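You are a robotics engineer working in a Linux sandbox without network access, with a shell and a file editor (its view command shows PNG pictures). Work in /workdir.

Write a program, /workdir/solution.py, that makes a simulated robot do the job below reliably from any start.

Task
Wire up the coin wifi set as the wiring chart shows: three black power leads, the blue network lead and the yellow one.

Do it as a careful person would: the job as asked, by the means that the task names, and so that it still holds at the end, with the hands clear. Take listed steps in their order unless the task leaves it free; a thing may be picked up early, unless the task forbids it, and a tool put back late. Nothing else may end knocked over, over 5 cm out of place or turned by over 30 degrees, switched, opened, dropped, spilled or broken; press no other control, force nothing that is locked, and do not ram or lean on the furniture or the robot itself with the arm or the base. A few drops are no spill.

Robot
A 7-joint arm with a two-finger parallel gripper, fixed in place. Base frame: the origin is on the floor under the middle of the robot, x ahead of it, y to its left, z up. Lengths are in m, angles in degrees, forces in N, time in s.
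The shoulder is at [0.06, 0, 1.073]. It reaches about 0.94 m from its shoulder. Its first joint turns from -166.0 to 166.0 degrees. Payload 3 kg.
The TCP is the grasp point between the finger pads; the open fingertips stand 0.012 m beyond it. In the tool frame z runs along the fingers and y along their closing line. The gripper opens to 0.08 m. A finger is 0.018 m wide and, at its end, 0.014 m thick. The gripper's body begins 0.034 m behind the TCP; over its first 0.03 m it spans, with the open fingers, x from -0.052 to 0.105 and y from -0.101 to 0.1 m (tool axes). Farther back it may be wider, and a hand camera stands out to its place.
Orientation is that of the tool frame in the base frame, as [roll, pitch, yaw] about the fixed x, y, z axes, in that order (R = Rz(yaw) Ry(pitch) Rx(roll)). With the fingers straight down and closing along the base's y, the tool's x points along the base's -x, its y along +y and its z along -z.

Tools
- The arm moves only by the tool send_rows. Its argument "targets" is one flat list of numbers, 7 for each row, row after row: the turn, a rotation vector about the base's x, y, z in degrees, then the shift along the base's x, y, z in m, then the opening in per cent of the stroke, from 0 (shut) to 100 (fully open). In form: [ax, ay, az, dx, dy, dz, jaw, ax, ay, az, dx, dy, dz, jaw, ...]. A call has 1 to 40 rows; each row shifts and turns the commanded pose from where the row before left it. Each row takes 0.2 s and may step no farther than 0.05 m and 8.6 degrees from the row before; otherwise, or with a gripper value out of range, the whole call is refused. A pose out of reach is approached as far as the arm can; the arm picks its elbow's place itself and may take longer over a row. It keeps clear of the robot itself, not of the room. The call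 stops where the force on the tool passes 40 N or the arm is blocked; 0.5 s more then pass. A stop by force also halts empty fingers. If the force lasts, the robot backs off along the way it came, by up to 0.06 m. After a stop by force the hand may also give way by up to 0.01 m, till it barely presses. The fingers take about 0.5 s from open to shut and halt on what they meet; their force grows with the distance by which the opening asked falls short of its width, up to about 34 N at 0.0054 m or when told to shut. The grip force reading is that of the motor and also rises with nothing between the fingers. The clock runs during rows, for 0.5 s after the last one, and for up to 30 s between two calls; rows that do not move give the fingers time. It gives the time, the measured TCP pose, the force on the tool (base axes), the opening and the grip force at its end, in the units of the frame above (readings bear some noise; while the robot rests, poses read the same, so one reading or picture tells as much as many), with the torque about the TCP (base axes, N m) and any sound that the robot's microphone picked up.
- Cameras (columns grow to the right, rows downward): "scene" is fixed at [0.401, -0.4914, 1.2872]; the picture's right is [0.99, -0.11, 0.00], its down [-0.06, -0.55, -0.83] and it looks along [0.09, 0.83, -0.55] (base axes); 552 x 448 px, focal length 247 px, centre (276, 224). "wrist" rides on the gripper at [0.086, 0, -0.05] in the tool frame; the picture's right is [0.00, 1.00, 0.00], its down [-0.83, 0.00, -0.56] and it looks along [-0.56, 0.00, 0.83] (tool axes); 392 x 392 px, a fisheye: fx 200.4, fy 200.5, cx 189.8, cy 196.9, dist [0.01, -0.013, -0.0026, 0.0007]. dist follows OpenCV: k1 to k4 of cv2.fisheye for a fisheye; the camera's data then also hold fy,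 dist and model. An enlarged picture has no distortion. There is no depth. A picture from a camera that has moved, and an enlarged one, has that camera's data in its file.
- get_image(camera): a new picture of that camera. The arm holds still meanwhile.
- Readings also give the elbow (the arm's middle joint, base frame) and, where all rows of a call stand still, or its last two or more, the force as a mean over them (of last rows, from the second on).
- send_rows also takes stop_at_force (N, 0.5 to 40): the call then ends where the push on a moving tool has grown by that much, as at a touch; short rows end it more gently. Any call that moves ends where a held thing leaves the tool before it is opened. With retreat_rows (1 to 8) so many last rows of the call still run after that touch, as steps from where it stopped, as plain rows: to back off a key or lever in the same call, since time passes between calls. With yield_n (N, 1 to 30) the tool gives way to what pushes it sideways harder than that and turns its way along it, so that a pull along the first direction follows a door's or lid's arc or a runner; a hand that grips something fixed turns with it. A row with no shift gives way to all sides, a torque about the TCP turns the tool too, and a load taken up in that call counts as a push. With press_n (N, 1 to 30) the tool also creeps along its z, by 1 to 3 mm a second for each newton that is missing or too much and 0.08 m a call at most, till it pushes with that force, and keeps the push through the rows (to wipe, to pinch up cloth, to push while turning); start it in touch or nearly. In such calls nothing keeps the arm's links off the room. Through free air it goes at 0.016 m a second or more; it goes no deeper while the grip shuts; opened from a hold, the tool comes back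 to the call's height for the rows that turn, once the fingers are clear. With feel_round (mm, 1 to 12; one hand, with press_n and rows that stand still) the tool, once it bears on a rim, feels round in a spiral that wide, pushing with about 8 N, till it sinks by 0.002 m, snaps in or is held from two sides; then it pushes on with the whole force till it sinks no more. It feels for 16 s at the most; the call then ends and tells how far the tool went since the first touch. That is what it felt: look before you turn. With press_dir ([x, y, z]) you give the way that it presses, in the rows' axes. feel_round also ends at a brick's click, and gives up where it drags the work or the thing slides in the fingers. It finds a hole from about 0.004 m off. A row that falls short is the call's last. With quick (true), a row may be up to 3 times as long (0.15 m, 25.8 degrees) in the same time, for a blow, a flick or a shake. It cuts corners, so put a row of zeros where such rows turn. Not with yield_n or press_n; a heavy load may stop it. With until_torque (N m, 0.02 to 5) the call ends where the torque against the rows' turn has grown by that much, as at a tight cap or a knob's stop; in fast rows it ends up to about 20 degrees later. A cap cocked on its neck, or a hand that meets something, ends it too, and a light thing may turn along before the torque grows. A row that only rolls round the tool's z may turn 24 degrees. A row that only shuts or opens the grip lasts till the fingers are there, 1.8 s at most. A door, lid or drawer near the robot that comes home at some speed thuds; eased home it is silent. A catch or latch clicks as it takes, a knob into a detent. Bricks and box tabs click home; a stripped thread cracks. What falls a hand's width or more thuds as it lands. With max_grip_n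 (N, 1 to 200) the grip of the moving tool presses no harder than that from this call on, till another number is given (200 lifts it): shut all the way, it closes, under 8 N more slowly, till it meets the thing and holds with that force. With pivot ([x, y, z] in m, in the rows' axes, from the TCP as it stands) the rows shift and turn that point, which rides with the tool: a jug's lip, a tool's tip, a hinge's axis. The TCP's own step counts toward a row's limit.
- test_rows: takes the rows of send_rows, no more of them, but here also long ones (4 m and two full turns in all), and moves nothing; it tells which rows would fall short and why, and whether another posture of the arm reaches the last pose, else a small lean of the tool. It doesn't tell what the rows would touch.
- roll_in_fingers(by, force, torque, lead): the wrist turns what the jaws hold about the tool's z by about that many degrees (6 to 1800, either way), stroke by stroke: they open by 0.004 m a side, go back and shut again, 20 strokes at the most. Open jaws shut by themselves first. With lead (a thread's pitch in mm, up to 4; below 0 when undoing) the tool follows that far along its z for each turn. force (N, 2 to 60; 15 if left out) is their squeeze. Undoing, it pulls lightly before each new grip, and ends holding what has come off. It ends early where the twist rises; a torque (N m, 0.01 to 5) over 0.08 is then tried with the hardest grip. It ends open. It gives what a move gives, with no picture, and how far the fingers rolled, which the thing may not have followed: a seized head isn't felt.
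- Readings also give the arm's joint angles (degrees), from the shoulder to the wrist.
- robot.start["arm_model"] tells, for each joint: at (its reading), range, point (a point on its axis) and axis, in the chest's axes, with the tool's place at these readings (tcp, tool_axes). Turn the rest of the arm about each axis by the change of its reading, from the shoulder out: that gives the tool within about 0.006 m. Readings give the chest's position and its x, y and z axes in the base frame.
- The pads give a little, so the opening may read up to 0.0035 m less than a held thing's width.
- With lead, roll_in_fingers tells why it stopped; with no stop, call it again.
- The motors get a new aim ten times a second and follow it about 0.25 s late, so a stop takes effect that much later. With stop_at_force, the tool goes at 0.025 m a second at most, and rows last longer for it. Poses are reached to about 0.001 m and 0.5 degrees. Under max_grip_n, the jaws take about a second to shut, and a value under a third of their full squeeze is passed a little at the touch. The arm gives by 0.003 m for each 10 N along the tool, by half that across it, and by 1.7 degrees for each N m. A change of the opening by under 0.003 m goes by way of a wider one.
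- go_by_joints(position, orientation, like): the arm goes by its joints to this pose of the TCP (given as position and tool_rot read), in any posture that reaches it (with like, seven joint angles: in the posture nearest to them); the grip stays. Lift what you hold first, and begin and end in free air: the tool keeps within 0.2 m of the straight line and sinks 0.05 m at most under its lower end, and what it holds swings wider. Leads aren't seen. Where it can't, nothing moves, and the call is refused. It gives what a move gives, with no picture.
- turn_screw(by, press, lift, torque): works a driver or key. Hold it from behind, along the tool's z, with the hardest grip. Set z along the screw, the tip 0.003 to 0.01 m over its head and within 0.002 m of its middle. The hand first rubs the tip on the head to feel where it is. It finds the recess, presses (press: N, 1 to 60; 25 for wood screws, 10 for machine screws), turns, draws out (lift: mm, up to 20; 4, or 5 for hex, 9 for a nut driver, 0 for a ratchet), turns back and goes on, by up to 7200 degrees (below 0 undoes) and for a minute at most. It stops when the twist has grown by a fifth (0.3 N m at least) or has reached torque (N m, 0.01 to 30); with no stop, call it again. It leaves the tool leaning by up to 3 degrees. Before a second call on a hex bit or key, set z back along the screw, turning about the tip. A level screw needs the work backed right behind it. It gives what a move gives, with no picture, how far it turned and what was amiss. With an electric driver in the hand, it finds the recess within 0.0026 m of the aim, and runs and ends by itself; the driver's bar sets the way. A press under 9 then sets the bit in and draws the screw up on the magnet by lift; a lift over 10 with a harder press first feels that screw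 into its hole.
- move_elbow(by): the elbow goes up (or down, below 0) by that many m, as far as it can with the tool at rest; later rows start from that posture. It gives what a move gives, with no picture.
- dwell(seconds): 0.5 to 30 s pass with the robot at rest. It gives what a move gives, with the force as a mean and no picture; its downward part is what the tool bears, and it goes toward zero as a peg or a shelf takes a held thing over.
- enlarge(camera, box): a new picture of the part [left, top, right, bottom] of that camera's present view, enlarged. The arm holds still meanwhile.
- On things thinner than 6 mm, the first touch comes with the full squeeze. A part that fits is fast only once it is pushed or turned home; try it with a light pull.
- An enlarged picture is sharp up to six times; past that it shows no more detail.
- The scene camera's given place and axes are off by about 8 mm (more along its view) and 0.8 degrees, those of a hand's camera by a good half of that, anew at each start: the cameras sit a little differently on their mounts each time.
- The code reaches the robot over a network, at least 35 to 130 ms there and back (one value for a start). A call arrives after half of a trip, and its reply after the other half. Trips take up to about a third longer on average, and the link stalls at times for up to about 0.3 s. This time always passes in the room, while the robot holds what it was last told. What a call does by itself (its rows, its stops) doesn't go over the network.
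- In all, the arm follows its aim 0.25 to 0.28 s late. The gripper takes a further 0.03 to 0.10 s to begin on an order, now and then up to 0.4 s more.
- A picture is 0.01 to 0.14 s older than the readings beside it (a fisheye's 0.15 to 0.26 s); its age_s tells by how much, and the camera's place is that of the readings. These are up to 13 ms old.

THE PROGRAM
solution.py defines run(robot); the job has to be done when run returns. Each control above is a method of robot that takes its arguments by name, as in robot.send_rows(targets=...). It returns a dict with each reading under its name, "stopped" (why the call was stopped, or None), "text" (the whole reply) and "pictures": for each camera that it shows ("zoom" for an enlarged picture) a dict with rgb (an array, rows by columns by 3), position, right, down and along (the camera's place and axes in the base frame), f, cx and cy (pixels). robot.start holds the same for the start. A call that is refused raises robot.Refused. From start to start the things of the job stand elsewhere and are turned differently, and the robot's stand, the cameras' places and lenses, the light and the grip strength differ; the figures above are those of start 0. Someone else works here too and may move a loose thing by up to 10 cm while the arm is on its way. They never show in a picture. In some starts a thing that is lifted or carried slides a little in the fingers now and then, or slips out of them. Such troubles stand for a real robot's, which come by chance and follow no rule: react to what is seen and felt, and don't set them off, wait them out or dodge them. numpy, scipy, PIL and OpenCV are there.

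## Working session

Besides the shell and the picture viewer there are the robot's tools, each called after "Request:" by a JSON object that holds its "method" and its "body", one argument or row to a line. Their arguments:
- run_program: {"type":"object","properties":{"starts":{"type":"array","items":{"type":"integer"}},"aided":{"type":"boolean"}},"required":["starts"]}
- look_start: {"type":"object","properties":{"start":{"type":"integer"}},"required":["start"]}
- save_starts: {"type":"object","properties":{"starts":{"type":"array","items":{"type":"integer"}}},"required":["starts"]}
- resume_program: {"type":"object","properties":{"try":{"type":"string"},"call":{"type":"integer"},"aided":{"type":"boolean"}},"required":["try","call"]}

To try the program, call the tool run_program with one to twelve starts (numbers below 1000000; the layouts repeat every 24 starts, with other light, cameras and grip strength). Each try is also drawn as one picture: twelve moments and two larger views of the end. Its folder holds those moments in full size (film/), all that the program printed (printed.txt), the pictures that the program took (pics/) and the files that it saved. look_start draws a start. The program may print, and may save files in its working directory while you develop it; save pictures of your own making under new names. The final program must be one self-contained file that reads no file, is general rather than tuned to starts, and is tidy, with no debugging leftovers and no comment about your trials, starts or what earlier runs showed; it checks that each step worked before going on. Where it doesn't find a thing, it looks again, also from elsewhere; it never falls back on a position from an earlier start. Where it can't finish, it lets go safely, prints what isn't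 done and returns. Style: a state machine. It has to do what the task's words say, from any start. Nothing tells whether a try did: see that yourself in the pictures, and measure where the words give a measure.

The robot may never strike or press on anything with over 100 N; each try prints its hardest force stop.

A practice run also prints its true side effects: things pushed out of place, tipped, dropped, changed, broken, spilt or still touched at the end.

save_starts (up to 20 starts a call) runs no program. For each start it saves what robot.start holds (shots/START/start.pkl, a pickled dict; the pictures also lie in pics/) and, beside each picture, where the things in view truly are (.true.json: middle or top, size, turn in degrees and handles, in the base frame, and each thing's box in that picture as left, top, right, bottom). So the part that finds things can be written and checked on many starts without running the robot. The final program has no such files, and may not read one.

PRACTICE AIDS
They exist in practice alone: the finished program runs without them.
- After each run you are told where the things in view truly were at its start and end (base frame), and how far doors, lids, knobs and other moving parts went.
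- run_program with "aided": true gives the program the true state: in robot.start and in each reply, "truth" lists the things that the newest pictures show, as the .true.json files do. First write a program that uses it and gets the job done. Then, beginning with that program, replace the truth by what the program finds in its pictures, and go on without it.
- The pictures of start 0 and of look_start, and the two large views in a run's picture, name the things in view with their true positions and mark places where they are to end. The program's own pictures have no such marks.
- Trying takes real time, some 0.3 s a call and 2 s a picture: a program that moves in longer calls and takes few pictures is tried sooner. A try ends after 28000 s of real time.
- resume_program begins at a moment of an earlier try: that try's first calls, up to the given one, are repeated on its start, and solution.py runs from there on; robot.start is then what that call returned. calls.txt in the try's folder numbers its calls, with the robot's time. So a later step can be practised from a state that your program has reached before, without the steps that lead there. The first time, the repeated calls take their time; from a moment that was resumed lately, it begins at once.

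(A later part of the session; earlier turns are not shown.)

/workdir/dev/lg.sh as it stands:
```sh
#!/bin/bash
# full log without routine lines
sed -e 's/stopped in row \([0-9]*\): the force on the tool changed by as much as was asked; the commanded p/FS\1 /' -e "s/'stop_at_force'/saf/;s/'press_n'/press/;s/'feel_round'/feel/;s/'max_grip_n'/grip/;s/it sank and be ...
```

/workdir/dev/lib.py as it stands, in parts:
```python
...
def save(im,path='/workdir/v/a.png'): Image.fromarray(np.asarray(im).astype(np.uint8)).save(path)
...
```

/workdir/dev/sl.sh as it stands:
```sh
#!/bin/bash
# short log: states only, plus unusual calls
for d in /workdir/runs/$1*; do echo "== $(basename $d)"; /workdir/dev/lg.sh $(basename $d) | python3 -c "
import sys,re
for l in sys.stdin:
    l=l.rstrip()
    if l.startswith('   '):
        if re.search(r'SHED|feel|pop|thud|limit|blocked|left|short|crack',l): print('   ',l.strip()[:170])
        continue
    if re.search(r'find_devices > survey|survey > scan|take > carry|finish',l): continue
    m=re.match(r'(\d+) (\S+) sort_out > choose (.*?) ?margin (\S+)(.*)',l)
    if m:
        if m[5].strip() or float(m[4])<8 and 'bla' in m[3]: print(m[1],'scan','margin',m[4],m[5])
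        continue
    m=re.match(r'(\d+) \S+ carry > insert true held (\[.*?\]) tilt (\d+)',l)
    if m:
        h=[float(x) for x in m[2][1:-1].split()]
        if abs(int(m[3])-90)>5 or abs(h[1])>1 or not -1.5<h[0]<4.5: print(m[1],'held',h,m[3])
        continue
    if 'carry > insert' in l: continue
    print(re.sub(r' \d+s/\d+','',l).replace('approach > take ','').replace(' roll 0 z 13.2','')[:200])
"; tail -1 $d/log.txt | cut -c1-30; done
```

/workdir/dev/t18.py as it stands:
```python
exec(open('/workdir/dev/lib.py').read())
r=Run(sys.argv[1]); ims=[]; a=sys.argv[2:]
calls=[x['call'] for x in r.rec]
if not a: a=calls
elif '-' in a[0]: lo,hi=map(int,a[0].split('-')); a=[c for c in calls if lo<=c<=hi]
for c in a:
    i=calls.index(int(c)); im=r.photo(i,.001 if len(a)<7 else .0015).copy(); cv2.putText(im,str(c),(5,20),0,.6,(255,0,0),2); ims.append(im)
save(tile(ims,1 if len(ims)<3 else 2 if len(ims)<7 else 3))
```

```bash
cd /workdir && sed -i 's/SHED|feel/SHED|feel/' dev/sl.sh; dev/sl.sh 025_start28;  dev/sl.sh 025_start26; dev/sl.sh 025_start32
```

```text
== 025_start28
SURVEYED
MESSED blue 153
MESSED yellow 171
119 scan margin 12.9  RAISED [([-145.5, 443.2, 9.4], 77), ([-199.3, -54.6, 9.4], 94)] MISSING
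123 blu(-121,335,-83|0.81) -> modem LAN cost 2.2  roll 0 z 16.6
161 scan margin 12.9  SIDE [[-179.4, 415.0]] RAISED [([-199.3, -54.6, 9.4], 94)] MISSING
165 blu(-181,415,31|0.93) -> timer NET IN cost 0.0  roll 0 z 13.6
    SHED [-182.2  413.3  120.6] [30.5 54.9 -0.1]
180 take > stretch gap 0.0111 held [  2.2   0.  -15. ]
    182 short [-305.8  791.    61.9] [-179.9, 0.4, -12.5] [94.8, 89.5, 65.4, 24.7, -67.0, 80.0, -50.0] clock: 234.7 position: [-0.1933, 0.7634, 0.8025] tool_rot: [-179.9, 0.4
182 stretch > lay_down at [-305.8  791.    61.9] [122.5   0.4  -0.1]
184 lay_down > tip_over to blu(-160,570,123|-3.97) at [-161.3  571.3]
    188 short [-161.2  568.9   22.1] [155.2, 0.1, -11.6] [83.5, 82.3, 16.9, 27.8, -12.1, 95.2, -77.4] clock: 248.5 position: [0.066, 0.7087, 0.7627] tool_rot: [155.2, 0.1, -1
191 tip_over > scan at [-161.7  569.8   74.5] [123.4   0.1  24.8]
204 scan margin 12.9  SIDE [[-168.8, 567.0]] RAISED [([-199.3, -54.6, 9.4], 94)] MISSING
208 blu(-169,567,134|0.89) -> timer NET IN cost 0.0  roll 0 z 13.6
221 take > stretch gap 0.0114 held [  1.1   0.  -14.2]
228 stretch > lay_down at [-449.1  760.9   45.8] [137.8  -0.1  -0. ]
230 lay_down > tip_over to blu(-240,570,138|-4.25) at [-240.5  569.7]
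237 tip_over > scan at [-256.4  551.9   74.2] [137.9   0.1 -24.8]
252 scan margin 12.9  SIDE [[-235.9, 571.9]] RAISED [([-199.3, -54.6, 9.4], 94)] MISSING
256 blu(-236,572,140|0.87) -> timer NET IN cost 0.0  roll 0 z 13.6
268 take > stretch gap 0.0109 held [  1.8   0.  -15.3]
270 stretch > lay_down at [-329.   792.1   46. ] [125.5   0.3  -0.2]
272 lay_down > tip_over to blu(-160,570,123|-4.19) at [-157.2  570.2]
    276 short [-159.4  567.1   26.9] [155.1, -0.1, -11.2] [83.2, 82.5, 17.8, 27.0, -13.3, 96.2, -77.7] clock: 404.5 position: [0.0685, 0.7087, 0.7675] tool_rot: [155.1, -0.1,
279 tip_over > scan at [-159.4  567.    74.8] [123.6  -0.1  24.9]
292 scan margin 12.9  SIDE [[-165.2, 563.4]] RAISED [([-199.3, -54.6, 9.4], 94)] MISSING
296 blu(-166,564,123|0.86) -> timer NET IN cost 0.0  roll 0 z 13.6
309 take > stretch gap 0.0111 held [  1.8   0.  -15.5]
315 stretch > lay_down at [-449.   758.5   44.8] [137.6  -0.    0.2]
317 lay_down > tip_over to blu(-240,570,138|-4.22) at [-242.5  569.7]
324 tip_over > scan at [-257.4  550.2   76. ] [137.9   0.1 -25.2]
339 scan margin 12.9  SIDE [[-234.5, 574.8]] RAISED [([-199.3, -54.6, 9.4], 94)] MISSING
343 blu(-235,575,140|0.87) -> timer NET IN cost 0.0  roll 0 z 13.6
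355 take > stretch gap 0.0113 held [  3.2   0.  -14.4]
    358 short [-309.7  791.3   46.2] [180.0, 0.0, -11.6] [106.6, 79.9, 6.6, 30.2, -6.9, 70.0, -58.3] clock: 546.6 position: [-0.1963, 0.7609, 0.7868] tool_rot: [180.0, 0.0, -
    359 send {saf: 3} [-308.6  804.8   12.6] F [ -7.4 -18.9 -22.3] 0.0113 stopped in row 6: the force on the tool passed its limit at 179 N (the readings are from a
    360 send {} [-298.1  818.3   36. ] F [ -4.2 -10.5  -9.4] 0.0113 stopped in row 1: the force on the tool passed its limit at 158 N (the readings are from a
360 stretch > lay_down at [-298.1  818.3   36. ] [112.7   6.4  -8.9]
    361 short [-294.1  813.2   73. ] [-170.6, 5.7, -20.7] [108.3, 92.5, 5.0, 6.2, -6.8, 70.5, -49.6] clock: 550.5 position: [-0.2007, 0.7874, 0.8136] tool_rot: [-170.6, 5.7, 
    362 short [-290.7  809.2   65.5] [-170.8, 5.4, -20.4] [107.8, 93.3, 8.7, 5.8, -10.6, 70.4, -50.0] clock: 551.3 position: [-0.1955, 0.787, 0.8061] tool_rot: [-170.8, 5.4, 
362 lay_down > tip_over to blu(-160,570,123|-4.26) at [-290.7  809.2]
    364 short [-294.4  802.1   62. ] [-177.7, 4.3, -21.0] [105.1, 82.6, 10.0, 24.3, -8.4, 69.0, -50.2] clock: 554.5 position: [-0.1931, 0.7793, 0.8026] tool_rot: [-177.7, 4.3
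    365 short [-300.7  787.2   54.9] [177.0, 3.9, -21.2] [103.9, 78.7, 9.0, 31.5, -4.1, 70.1, -51.8] clock: 558.1 position: [-0.187, 0.7644, 0.7955] tool_rot: [177.0, 3.9, -2
    367 short [-298.   785.9   54.9] [176.8, 3.8, -21.2] [104.6, 82.1, 7.5, 25.1, -2.6, 73.2, -52.5] clock: 560.5 position: [-0.1842, 0.7653, 0.7955] tool_rot: [176.8, 3.8, -
370 tip_over > scan at [-298.3  786.    75.6] [114.    3.8   3.2]
385 scan margin 12.9  RAISED [([-313.8, 423.5, -285.6], 14), ([-199.3, -54.6, 9.4], 94)] MISSING
385 choose > scan
398 scan margin 12.9  RAISED [([-313.8, 423.5, -285.6], 14), ([-199.3, -54.6, 9.4], 94)] MISSING
398 choose > unplug
    408 send {} [-49.  389.6  32.1] F [ 0.   0.8 -0.5] 0.0144  pop
408 unplug > hoist
415 hoist > carry landing blu(-110,-50,-86|-3.21)
424 held [5.5, -0.3, -6.3] 90
443 scan margin 12.9  RAISED [([-144.2, 9.1, 9.4], 95), ([-199.3, -54.6, 9.4], 93)]
447 blu(-146,10,-95|0.96) -> timer NET IN cost 2.2  roll 0 z 16.6
458 take > scan gap 0.0803 held [ 4.  0. -7.]
471 sort_out > None bla(-42,196,-70|0.74) bla(-80,182,-70|0.70) bla(-207,131,-111|0.66) bla(-245,145,-111|0.65) bla(-212,60,97|0.59) bla(-174,65,91|0.51) blu(-147,11,-100|0.95) yel(-198,-54,-138|0.95)
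471 702s/749 sort_out > None b
== 025_start26
SURVEYED
MESSED blue 84
MESSED yellow 303
121 scan margin 14.8  SIDE [[-55.9, 387.7], [-154.2, 198.9], [-99.1, 73.1]] MISSING
125 blu(-136,300,-65|0.86) -> modem LAN cost 0.0  roll 0 z 13.6
133 take > hoist gap 0.0142 held [ 2.1  0.  -7.3]
141 hoist > carry landing blu(-130,-50,-89|-3.49)
    152 send {press: 18, feel: 4} [-15.3 390.   33.1] F [-0.8 -0.2  0.7] 0.0142 stopped in row 10: sank  snap
170 scan margin 14.8  SIDE [[-154.2, 198.9], [-99.1, 74.5]] MISSING
174 blu(-149,33,-92|0.98) -> timer NET IN cost 0.2  roll 0 z 13.6
    SHED [-149.2   31.7  119.5] [-91.8  55.1  -0.2]
194 held [0.8, 0.1, -7.4] 83
    196 send {press: 18, feel: 4} [-11.7  -0.3  34.8] F [-0.9  0.6 -0.1] 0.0144 stopped in row 10: sank  snap
218 yel(-102,78,-22|0.70) -> timer NET OUT cost 3.7  roll 0 z 16.6
227 take > scan gap 0.0802 held [-0.5  0.  -8. ]
244 yel(-163,202,64|0.95) -> timer NET OUT cost 0.0  roll 0 z 13.6
278 scan margin 14.8  SIDE [[-92.7, 61.0]]
282 yel(-95,61,44|0.42) -> aerial LAN cost 2.4  roll 0 z 16.6
    SHED [-99.6  61.  119.7] [43.9 54.8 -0.1]
293 take > stretch gap 0.0106 held [ -1.    0.  -14.2]
298 stretch > lay_down at [-278.3  226.2   44.4] [129.3   0.1   0.2]
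299 lay_down > tip_over to yel(-240,180,130|-0.90) at [-239.9  179.7]
306 tip_over > scan at [-221.   195.1   74.9] [129.6  -0.1  25.1]
320 scan margin 14.8  SIDE [[-248.2, 212.4]]
325 yel(-248,212,175|0.81) -> aerial LAN cost 0.0  roll 0 z 13.6
336 take > stretch gap 0.0113 held [  1.6   0.  -13.6]
341 stretch > lay_down at [-282.8  220.7   46.7] [131.2  -0.    0.1]
342 lay_down > tip_over to yel(-240,160,132|-2.00) at [-239.1  160.1]
349 tip_over > scan at [-257.7  143.4   75.2] [131.5  -0.1 -24.9]
362 scan margin 14.8  SIDE [[-253.2, 227.2]]
366 yel(-254,227,123|0.78) -> aerial LAN cost 0.0  roll 0 z 13.6
379 take > stretch gap 0.0108 held [  2.4   0.  -13.9]
385 stretch > lay_down at [-199.4  281.8   46. ] [114.7  -0.    0. ]
386 lay_down > tip_over to yel(-170,220,115|-3.03) at [-170.3  219.6]
393 tip_over > scan at [-147.1  229.9   74.8] [114.8  -0.2  25.2]
406 scan margin 14.8  SIDE [[-186.0, 260.5]]
410 yel(-187,260,97|0.82) -> aerial LAN cost 0.3  roll 0 z 13.6
421 take > stretch gap 0.0111 held [  6.2   0.  -14.1]
    426 send {saf: 3} [-290.3  251.1   44.9] F [-0.6 -0.2 -0.3] 0.0112  pop
427 stretch > lay_down at [-277.5  235.3   45.6] [128.4   0.1   0.2]
428 lay_down > tip_over to yel(-240,190,128|-1.39) at [-240.1  189.8]
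435 tip_over > scan at [-259.9  174.    74.9] [128.2   0.2 -24.8]
449 scan > check_socket ['timer NET OUT']
457 check_socket > scan
470 scan margin 14.8  SIDE [[-24.1, -40.1], [-256.0, 211.7]] MISSING
474 yel(-256,211,97|0.73) -> timer NET OUT cost 0.0  roll 0 z 13.6
484 take > stretch gap 0.011 held [  2.    0.  -14.5]
484 stretch > lay_down at [-256.9  209.4   35.2] [96.5  0.  -0.1]
485 lay_down > tip_over to yel(-210,190,82|-1.99) at [-209.6  189.8]
492 tip_over > scan at [-184.8  186.4   74.7] [81.4  0.1 25. ]
505 scan margin 14.8  SIDE [[-24.1, -40.1], [-221.4, 215.2]] MISSING
509 yel(-223,215,80|0.75) -> timer NET OUT cost 0.0  roll 0 z 13.6
521 take > stretch gap 0.0108 held [  1.9   0.  -14. ]
521 stretch > lay_down at [-223.1  212.3   34.4] [80.3  0.1 -0.2]
522 lay_down > tip_over to yel(-180,200,67|-2.23) at [-179.9  200.6]
529 tip_over > scan at [-203.3  210.7   74.9] [ 66.8  -0.1 -25. ]
543 sort_out > None bla(-40,128,-78|0.73) bla(-78,125,-85|0.70) bla(-221,276,-81|0.55) bla(-256,267,-85|0.53) bla(-182,44,47|0.52) yel(-26,-39,-26|0.92) yel(-196,214,70|0.77)  margin 14.8 SIDE [[-24.1
543 738s/748 sort_out > None b
== 025_start32
SURVEYED
MESSED blue 135
MESSED yellow 177
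118 scan margin 21.2  SIDE [[-105.4, 368.6], [-108.5, -72.4]] RAISED [([-180.5, -65.4, 9.2], 90)]
123 blu(-104,370,-135|0.88) -> modem LAN cost 2.8  roll 0 z 16.6
    SHED [-102.   372.7  120.2] [225.1  40.2  -0.2]
142 held [8.1, -0.4, -10.6] 90
162 scan margin 21.2  SIDE [[-108.5, -72.4]] RAISED [([-180.5, -65.4, 9.2], 90)]
166 blu(-130,230,-89|0.87) -> timer NET IN cost 0.0  roll 0 z 13.6
205 scan margin 21.2  SIDE [[-108.5, -72.4]] RAISED [([-180.5, -65.4, 9.2], 90)]
209 yel(-179,-67,141|0.65) -> aerial LAN cost 0.0  roll 0 z 13.6
    SHED [-177.2  -67.8  121.4] [140.9  40.   -0. ]
224 take > stretch gap 0.0107 held [  2.1   0.  -15.5]
224 stretch > lay_down at [-177.2  -67.8  121.4] [140.9  40.   -0. ]
225 lay_down > tip_over to yel(-240,-60,150|-0.98) at [-240.5  -62.4]
232 tip_over > scan at [-226.8  -37.9   74.9] [150.3   0.1  25. ]
247 scan margin 21.2  SIDE [[-114.5, -68.4]] RAISED [([-244.5, -61.4, 9.2], 90)]
252 yel(-243,-63,149|0.66) -> aerial LAN cost 0.0  roll 0 z 13.6
    SHED [-242.8  -62.8  119.5] [149.   54.9   0.2]
263 take > stretch gap 0.017 held [ 1.8  0.  -8.1]
263 stretch > lay_down at [-242.8  -62.8  119.5] [149.   54.9   0.2]
264 lay_down > tip_over to yel(-240,-20,138|-0.46) at [-240.1  -20.1]
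271 tip_over > scan at [-255.4  -39.6   74.5] [138.2   0.1 -25. ]
    272 short [-221.    -6.6  142.5] [-159.9, -4.8, -72.6] [-163.9, 12.9, 163.6, 172.9, 61.9, -2.2, -170.9] clock: 341.2 position: [0.3895, -0.0722, 0.8833] tool_rot: [-159.9
    273 short [-220.2   -4.6  143.2] [-160.0, -4.8, -73.1] [-164.9, 13.0, 164.9, 173.2, 60.2, -2.2, -168.5] clock: 341.9 position: [0.3903, -0.0702, 0.884] tool_rot: [-160.0,
285 scan > check_socket ['modem LAN']
    286 short [-214.7    4.5  141. ] [-160.5, -4.7, -75.8] [-162.8, 11.5, 164.8, 173.2, 55.5, -3.9, -159.4] clock: 345.4 position: [0.3958, -0.0611, 0.8818] tool_rot: [-160.5
289 check_socket > scan
    290 short [-214.8    4.6  141.1] [-160.4, -4.7, -75.8] [-162.8, 11.5, 164.8, 173.2, 55.5, -3.9, -159.4] clock: 349.3 position: [0.3957, -0.061, 0.8819] tool_rot: [-160.4,
302 scan margin 16.6  FALSE ['bla(-16,351,-69|0.55)'] MISPAIRED SIDE [[-236.5, -18.4], [-114.5, -68.4]]
    303 short [-216.5    5.4  138.6] [-160.9, -4.7, -75.2] [-162.8, 11.3, 164.6, 173.4, 54.7, -3.7, -159.1] clock: 357.5 position: [0.394, -0.0602, 0.8794] tool_rot: [-160.9,
306 yel(-235,-19,129|0.92) -> aerial LAN cost 0.0  roll 0 z 13.6
    307 short [-219.9    1.1  127.4] [-163.1, -4.2, -71.7] [-161.0, 9.4, 160.9, 172.7, 53.2, -2.0, -162.7] clock: 359.7 position: [0.3906, -0.0645, 0.8682] tool_rot: [-163.1,
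310 take > scan gap 0.0801 held [ 4.  0. -7.]
    311 short [-218.9    2.4  128.5] [-163.1, -4.2, -72.7] [-163.2, 9.4, 163.5, 172.8, 51.9, -2.0, -160.1] clock: 363.5 position: [0.3916, -0.0632, 0.8693] tool_rot: [-163.1,
323 scan > check_socket ['timer NET IN']
    324 short [-205.5    2.4  121.9] [-164.0, -3.9, -79.9] [-164.6, 5.4, 164.9, 171.1, 44.7, -3.3, -145.5] clock: 367.3 position: [0.405, -0.0632, 0.8627] tool_rot: [-164.0, 
327 check_socket > scan
    328 short [-205.1    2.9  122. ] [-164.0, -3.9, -79.9] [-164.5, 5.4, 164.8, 171.1, 44.4, -3.4, -145.2] clock: 371.1 position: [0.4054, -0.0627, 0.8628] tool_rot: [-164.0,
340 scan margin 3.5  FALSE ['bla(-35,343,41|0.68)', 'bla(-15,296,-75|0.61)', 'bla(-30,248,-85|0.56)', 'bla(-23,267,-86|0.56)'] SIDE [[-236.5, -18.4], [-114.5, -68.4]]
    341 short [-199.1    0.5  117.8] [-164.2, -3.8, -83.6] [-163.8, 3.1, 164.5, 169.8, 45.1, -4.1, -141.8] clock: 383.3 position: [0.4114, -0.0651, 0.8586] tool_rot: [-164.2,
344 approach > choose yel(-114,-70,31|0.95) -> aerial LAN cost 0.0  roll 0 z 13.6
    345 short [-194.3   -3.4  114.1] [-164.6, -3.3, -86.6] [-164.5, 1.4, 164.6, 168.5, 44.7, -3.8, -138.7] clock: 386.7 position: [0.4162, -0.069, 0.8549] tool_rot: [-164.6, 
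348 brush > scan yel(-114,-70,31|0.95) way [0. 0. 0.] 0.045
    349 short [-193.3   -3.4  113.8] [-164.6, -3.2, -87.1] [-164.6, 1.2, 164.8, 168.4, 44.4, -3.9, -137.9] clock: 390.4 position: [0.4172, -0.069, 0.8546] tool_rot: [-164.6, 
361 scan margin 25.0  FALSE ['bla(-288,96,-92|0.66)', 'bla(-14,272,95|0.58)'] MISPAIRED SIDE [[-236.5, -18.4], [-114.5, -68.4]]
    362 short [-190.7   -4.   111.9] [-164.6, -3.2, -88.7] [-163.9, 0.2, 164.6, 167.6, 46.0, -4.2, -137.4] clock: 402.4 position: [0.4198, -0.0696, 0.8527] tool_rot: [-164.6,
365 approach > choose yel(-114,-70,31|0.92) -> aerial LAN cost 0.0  roll 0 z 13.6
    369 send {saf: 3} [-234.1  -21.    11.6] F [ 0.5 -0.2  0.1] 0.0227 stopped in row 12: the force on the tool passed its limit at 40 N (the readings are from a
    372 send {press: 2.5} [-235.   -21.1   12.8] F [-0.5 -1.1  0.7] 0.0257 stopped in row 2: the force on the tool passed its limit at 40 N (the readings are from af
    373 send {grip: 200} [-234.5  -20.8   11.7] F [-0.6 -0.3  0.8] 0.0673 stopped in row 2: the force on the tool passed its limit at 40 N (the readings are from af
375 brush > scan yel(-235,-19,128|0.83) way [-0.  0.  0.] 0.045
389 scan margin 12.0  SIDE [[-236.5, -18.4], [-114.5, -68.4]]
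393 yel(-235,-20,128|0.66) -> aerial LAN cost 0.0  roll 0 z 13.6
    405 send {grip: 200} [-233.3  -21.3   20.6] F [-1.2  0.1  4. ] 0.0111 stopped in row 1: the force on the tool passed its limit at 40 N (the readings are from af
406 take > stretch gap 0.0111 held [  2.6   0.  -14.6]
406 stretch > lay_down at [-233.2  -21.3   34.8] [128.4  -0.    0. ]
407 lay_down > tip_over to yel(-240,20,123|-0.59) at [-240.8   20.5]
414 tip_over > scan at [-218.6   34.4   74. ] [123.4   0.4  25. ]
428 scan margin 25.0  SIDE [[-245.5, 19.6], [-118.5, -59.4]]
432 yel(-244,19,123|0.67) -> aerial LAN cost 0.0  roll 0 z 13.6
443 take > stretch gap 0.0113 held [  1.7   0.  -12.5]
443 stretch > lay_down at [-243.    17.5   34.6] [123.2   0.1   0. ]
444 lay_down > tip_over to yel(-240,60,117|-1.22) at [-239.9   60. ]
451 tip_over > scan at [-262.8   47.3   75.3] [116.6  -0.  -25.2]
465 scan margin 25.0  SIDE [[-257.5, 51.6]]
469 yel(-256,50,120|0.69) -> aerial LAN cost 0.0  roll 0 z 13.6
478 take > stretch gap 0.0108 held [  1.7   0.  -14.6]
478 stretch > lay_down at [-254.5   48.1   34.4] [119.8  -0.2  -0.1]
479 lay_down > tip_over to yel(-250,90,114|-2.27) at [-250.2   90.8]
486 tip_over > scan at [-227.8  100.7   74.7] [113.4   0.1  25. ]
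500 sort_out > None bla(-46,230,-96|0.70) bla(-165,92,-113|0.70) bla(-199,103,-108|0.69) bla(-173,-10,121|0.60) bla(-86,234,-96|0.58) bla(-157,-0,139|0.58) yel(-120,-62,30|0.90) yel(-236,94,114|0.72) 
500 589s/586 sort_out > None b
```

```bash
cd /workdir && python3 dev/t18.py 025_start26 244-543 && cp v/a.png v/b.png; python3 dev/t18.py 025_start28 119-340;  python3 -c "
from PIL import Image
a,b=Image.open('/workdir/v/b.png'),Image.open('/workdir/v/a.png'); w=Image.new('RGB',(max(a.width,b.width),a.height+b.height)); w.paste(a,(0,0)); w.paste(b,(0,a.height)); w.save('/workdir/v/a.png')"
```

```text
(no output)
```

View /workdir/v/a.png

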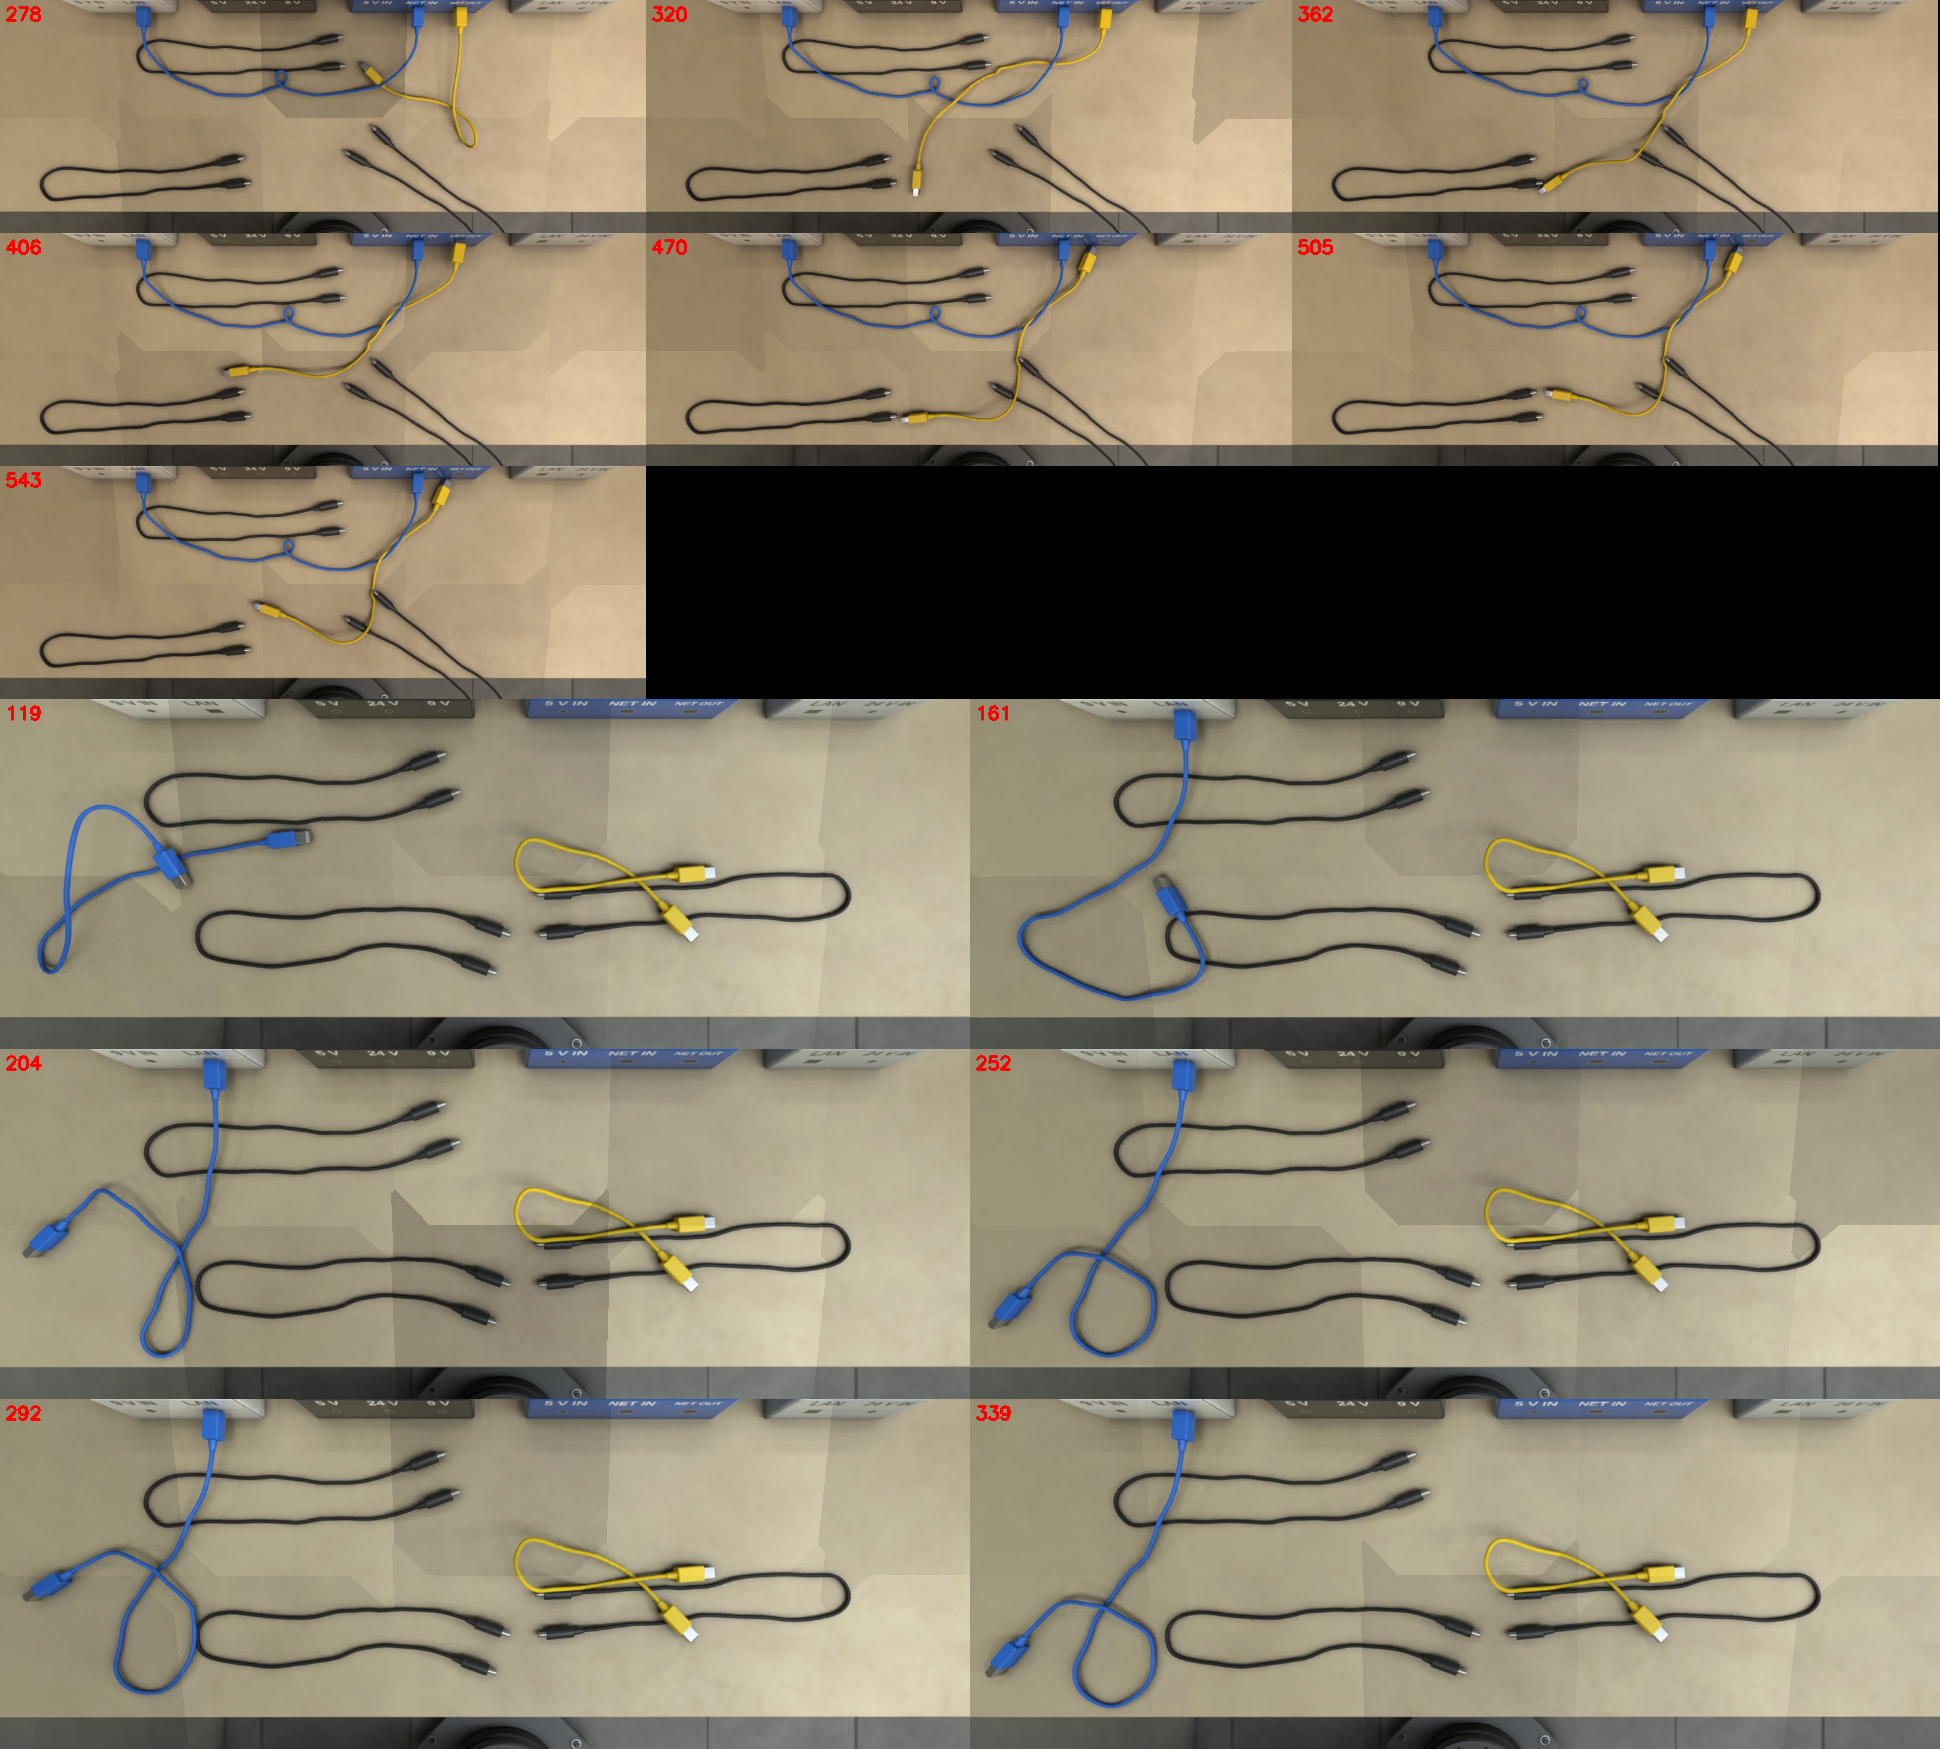

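```bash
cd /workdir && wc -l src/*.py && cat src/a_base.py src/c_arm.py
```

```text
  120 src/a_base.py
   61 src/b_coarse.py
  120 src/c_arm.py
  111 src/d_sockets.py
  192 src/e_sheet.py
  149 src/f_cables.py
  247 src/g_plan.py
  601 src/h_job.py
 1601 total
"""Wire up the coin wifi set: three power leads and two network leads, ten plugs in all."""
import itertools

import cv2
import numpy as np
from scipy import ndimage
from scipy.optimize import least_squares, minimize
from scipy.spatial import cKDTree
from scipy.spatial.transform import Rotation as Rot

UP = np.array([0.0, 0.0, 1.0])
TABLE_Z = 0.74


# ---------------------------------------------------------------- geometry

def unit(v):
    v = np.asarray(v, float)
    return v / (np.linalg.norm(v, axis=-1, keepdims=True) + 1e-12)


def wrap(deg):
    return (deg + 180.0) % 360.0 - 180.0


def ramp(x, zero, one):
    return np.clip((x - zero) / (one - zero), 0, 1)


def heading(deg):
    return np.array([np.cos(np.radians(deg)), np.sin(np.radians(deg)), 0.0])


def bearing(v):
    return float(np.degrees(np.arctan2(v[1], v[0])))


def turn(axis, deg):
    return Rot.from_rotvec(unit(axis) * deg, degrees=True).as_matrix()


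def hand_axes(yaw, pitch=0.0, roll=0.0):
    """Fingers down, camera behind and looking along yaw; pitch leans the hand back, roll to the right."""
    return turn(UP, yaw) @ turn([1, 0, 0], roll) @ turn([0, 1, 0], -pitch) @ np.diag([-1.0, 1.0, -1.0])


class Frame:
    """An upright frame on the table: x into the devices' faces, y to the left, z up."""

    def __init__(self, origin, yaw):
        self.o, self.yaw, self.R = np.array(origin, float), float(yaw), turn(UP, yaw)

    def world(self, p):
        return np.asarray(p, float) @ self.R.T + self.o

    def local(self, p):
        return (np.asarray(p, float) - self.o) @ self.R


class View:
    """A picture with its camera model."""

    def __init__(self, pic, mount=None):
        self.pic, self.rgb = pic, np.ascontiguousarray(pic["rgb"], dtype=np.uint8)
        self.f, self.cx, self.cy = pic["f"], pic["cx"], pic["cy"]
        self.fy = pic.get("fy", self.f)
        self.k = pic["dist"] if pic.get("model") == "fisheye" else None
        u, _, vt = np.linalg.svd(np.array([pic["right"], pic["down"], pic["along"]], float).T)
        self.given = np.array(pic["position"], float), u @ vt
        self.remount(np.zeros(6) if mount is None else mount)

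    def remount(self, mount):
        """Correct the camera's place by a shift and a turn in its own axes."""
        p, R = self.given
        self.p, self.R = p + R @ mount[:3], R @ Rot.from_rotvec(mount[3:6]).as_matrix()
        return self

    def _bend(self, t):
        return 1 + self.k[0] * t ** 2 + self.k[1] * t ** 4 + self.k[2] * t ** 6 + self.k[3] * t ** 8

    def pixel(self, points):
        q = (np.asarray(points, float) - self.p) @ self.R
        if self.k is None:
            s = 1 / np.maximum(q[..., 2], 1e-4)
        else:
            r = np.hypot(q[..., 0], q[..., 1]) + 1e-12
            t = np.minimum(np.arctan2(r, q[..., 2]), 1.7)
            s = t * self._bend(t) / r
        return np.stack([self.f * s * q[..., 0] + self.cx, self.fy * s * q[..., 1] + self.cy], -1)

    def ray(self, uv):
        uv = np.asarray(uv, float)
        x, y = (uv[..., 0] - self.cx) / self.f, (uv[..., 1] - self.cy) / self.fy
        z = np.ones_like(x)
        if self.k is not None:
            t = r = np.hypot(x, y) + 1e-12
            for _ in range(6):
                t = r / self._bend(t)
            x, y, z = np.sin(t) * x / r, np.sin(t) * y / r, np.cos(t)
        return unit(np.stack([x, y, z], -1) @ self.R.T)

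    def on_plane(self, uv, point, normal=UP):
        r = self.ray(uv)
        return self.p + r * (((np.asarray(point) - self.p) @ normal) / (r @ normal))[..., None]

    def sample(self, points, image=None):
        """Picture values at a 2-D grid of points."""
        uv = (self.pixel(points) - 0.5).clip(-50, 3000).astype(np.float32)
        return cv2.remap(self.rgb if image is None else image, uv[..., 0], uv[..., 1], cv2.INTER_LINEAR)

    def hull(self, points, mask, value=1):
        """Paint the outline of a convex body into mask."""
        uv = (self.pixel(points).clip(-2000, 2000) * 8 - 4).astype(np.int32)
        cv2.fillConvexPoly(mask, cv2.convexHull(uv), value, shift=3)
        return mask


def box_edges(x0, x1, y0, y1, z0, z1, n=4):
    c = np.array([[x, y, z] for x in (x0, x1) for y in (y0, y1) for z in (z0, z1)])
    return np.vstack([np.linspace(c[i], c[j], n) for i in range(8) for j in range(i) if i ^ j in (1, 2, 4)])


# ---------------------------------------------------------------- the arm

CAMERA = np.array([0.086, 0.0, -0.05])      # in the tool frame
SHOULDER = np.array([0.06, 0.0, 1.073])
WRIST = 0.207, 0.088                        # from the TCP back along the fingers, and from there towards the shoulder
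SPAN = 0.706                                # from the shoulder to the wrist, with the elbow still a little bent
STROKE = 0.08


class Arm:
    """Moves the hand to poses given as a place and (yaw, pitch, roll) in its frame, and takes pictures."""

    def __init__(self, robot):
        self.robot, self.mount, self.opening, self.heard = robot, np.zeros(6), STROKE, ""
        self.frame, self.angles = Frame(np.zeros(3), 0), np.zeros(3)
        self.note(robot.start)

    def note(self, reply):
        self.reply, self.gap, self.stopped = reply, reply["finger_gap"], reply.get("stopped")
        self.heard += str(reply.get("heard", ""))
        self.work_in(self.frame)

    def work_in(self, frame):
        self.frame, self.p = frame, frame.local(self.reply["position"])
        self.R = frame.R.T @ Rot.from_euler("xyz", self.reply["tool_rot"], degrees=True).as_matrix()
        self.force = np.array(self.reply.get("mean force", self.reply["contact_force"])) @ frame.R
        yaw, roll, pitch = Rot.from_matrix(self.R @ np.diag([-1.0, 1.0, -1.0])).as_euler("ZXY", degrees=True)
        self.angles = np.array([self.angles[0] + wrap(yaw - self.angles[0]), -pitch, roll])

    def wrist_middle(self, p):
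        """The yaw in the middle of those that the hand can take at p."""
        return bearing(self.frame.world([p[0], p[1], 0]) - SHOULDER) + 33 - self.frame.yaw

    def wrist_yaw(self, p, yaw):
        """The turn count of yaw that lies within the wrist's range at p."""
        return self.wrist_middle(p) + wrap(yaw - self.wrist_middle(p))

    def strain(self, p, yaw):
        """From 0 to 1: how near yaw is to the end of the wrist's range at p."""
        return ramp(abs(wrap(yaw - self.wrist_middle(p))), 150, 180)

    def reaches(self, p, angles):
        along = hand_axes(*angles)[:, 2]
        out = p - WRIST[0] * along - self.frame.local(SHOULDER)
        return np.linalg.norm(out - WRIST[1] * unit(out - (out @ along) * along)) < SPAN

    def relax(self):
        """Bring the elbow back up, in free air, if a far turn of the hand has swung it aside."""
        if abs(self.reply["joint angles"][2]) > 20:
            way = bearing(self.frame.world(self.p) - SHOULDER)
            like = [way, 0, 0, 100, 0, 100, wrap(way - self.angles[0] - self.frame.yaw)]
            try:
                self.note(self.robot.go_by_joints(position=self.reply["position"], orientation=self.reply["tool_rot"], like=like))
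            except self.robot.Refused:
                pass

    def rows(self, stops, step=0.035, spin=7.5):
        """Rows that lead through the stops, each a place and its angles."""
        p, angles, out = self.p, self.angles, []
        for q, b in stops:
            q, b = np.array(q, float), angles if b is None else np.array(b, float)
            n = int(np.ceil(max(np.linalg.norm(q - p) / step, np.linalg.norm(b - angles) / spin, 1)))
            axes = [hand_axes(*a) for a in np.linspace(angles, b, n + 1)]
            out += [np.r_[Rot.from_matrix(R1 @ R0.T).as_rotvec(degrees=True), (q - p) / n]
                    for R0, R1 in zip(axes, axes[1:])]
            p, angles = q, b
        return out

    def send(self, rows, widen=0.0, **options):
        """Run rows, with the fingers opening so much wider on the way; False if they were stopped."""
        rows, self.opening = (np.reshape(rows, (-1, 2, 3)) @ self.frame.R.T).reshape(-1, 6), self.opening + widen
        rows = np.c_[rows, np.linspace(self.opening - widen, self.opening, len(rows)) * 100 / STROKE]
        for k in range(0, len(rows), 20):
            self.note(self.robot.send_rows(targets=rows[k:k + 20].ravel().tolist(), **options))
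            if self.stopped:
                return False
        return True

    def move(self, p, angles=None, step=0.035, spin=7.5, **options):
        return self.send(self.rows([(p, angles)], step, spin), **options)

    def settle(self, p, angles, tolerance=0.0005):
        """Take out what is left of the error after a move."""
        for _ in range(4):
            if np.linalg.norm(p - self.p) < tolerance and abs(angles - self.angles).max() < 0.6:
                break
            if not self.move(p, angles, step=0.004):
                return False
        return True

    def press(self, way, force, rows, **options):
        """Creep along way until the hand pushes with that force."""
        return self.send(np.zeros((rows, 6)), press_n=force, press_dir=(self.frame.R @ way).tolist(), **options)

    def grip(self, opening, force=200):
        self.opening = opening
        self.send(np.zeros((2, 6)), max_grip_n=force)

    def rest(self, seconds=0.5):
        self.note(self.robot.dwell(seconds=seconds))

    def look(self):
        self.rest()
        return View(self.robot.get_image(camera="wrist")["pictures"]["wrist"], self.mount)

    def zoom(self, wide, points):
        """An enlarged picture of the smallest square of the wide view that holds the points."""
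        def window(rays):
            q = unit(rays).reshape(-1, 3) @ wide.R
            q = q[:, :2] / np.maximum(q[:, 2:], 0.2)
            return np.r_[(q.min(0) + q.max(0)) / 2, np.ptp(q, axis=0).max()]

        points, corners = self.frame.world(points), np.array([[-1, -1], [1, -1], [-1, 1], [1, 1]])
        wanted, middle = window(points - wide.p), wide.pixel(points).reshape(-1, 2).mean(0)
        q = least_squares(lambda q: window(wide.ray(q[:2] + q[2] * corners)) - wanted, np.r_[middle, 15]).x
        size = np.array(wide.rgb.shape[1::-1])
        box = np.round(q[:2].clip(10, size - 10) + max(q[2], 10) * corners[[0, 3]]).clip(0, size)
        return View(self.robot.enlarge(camera="wrist", box=box.astype(int).ravel().tolist())["pictures"]["zoom"], self.mount)
```

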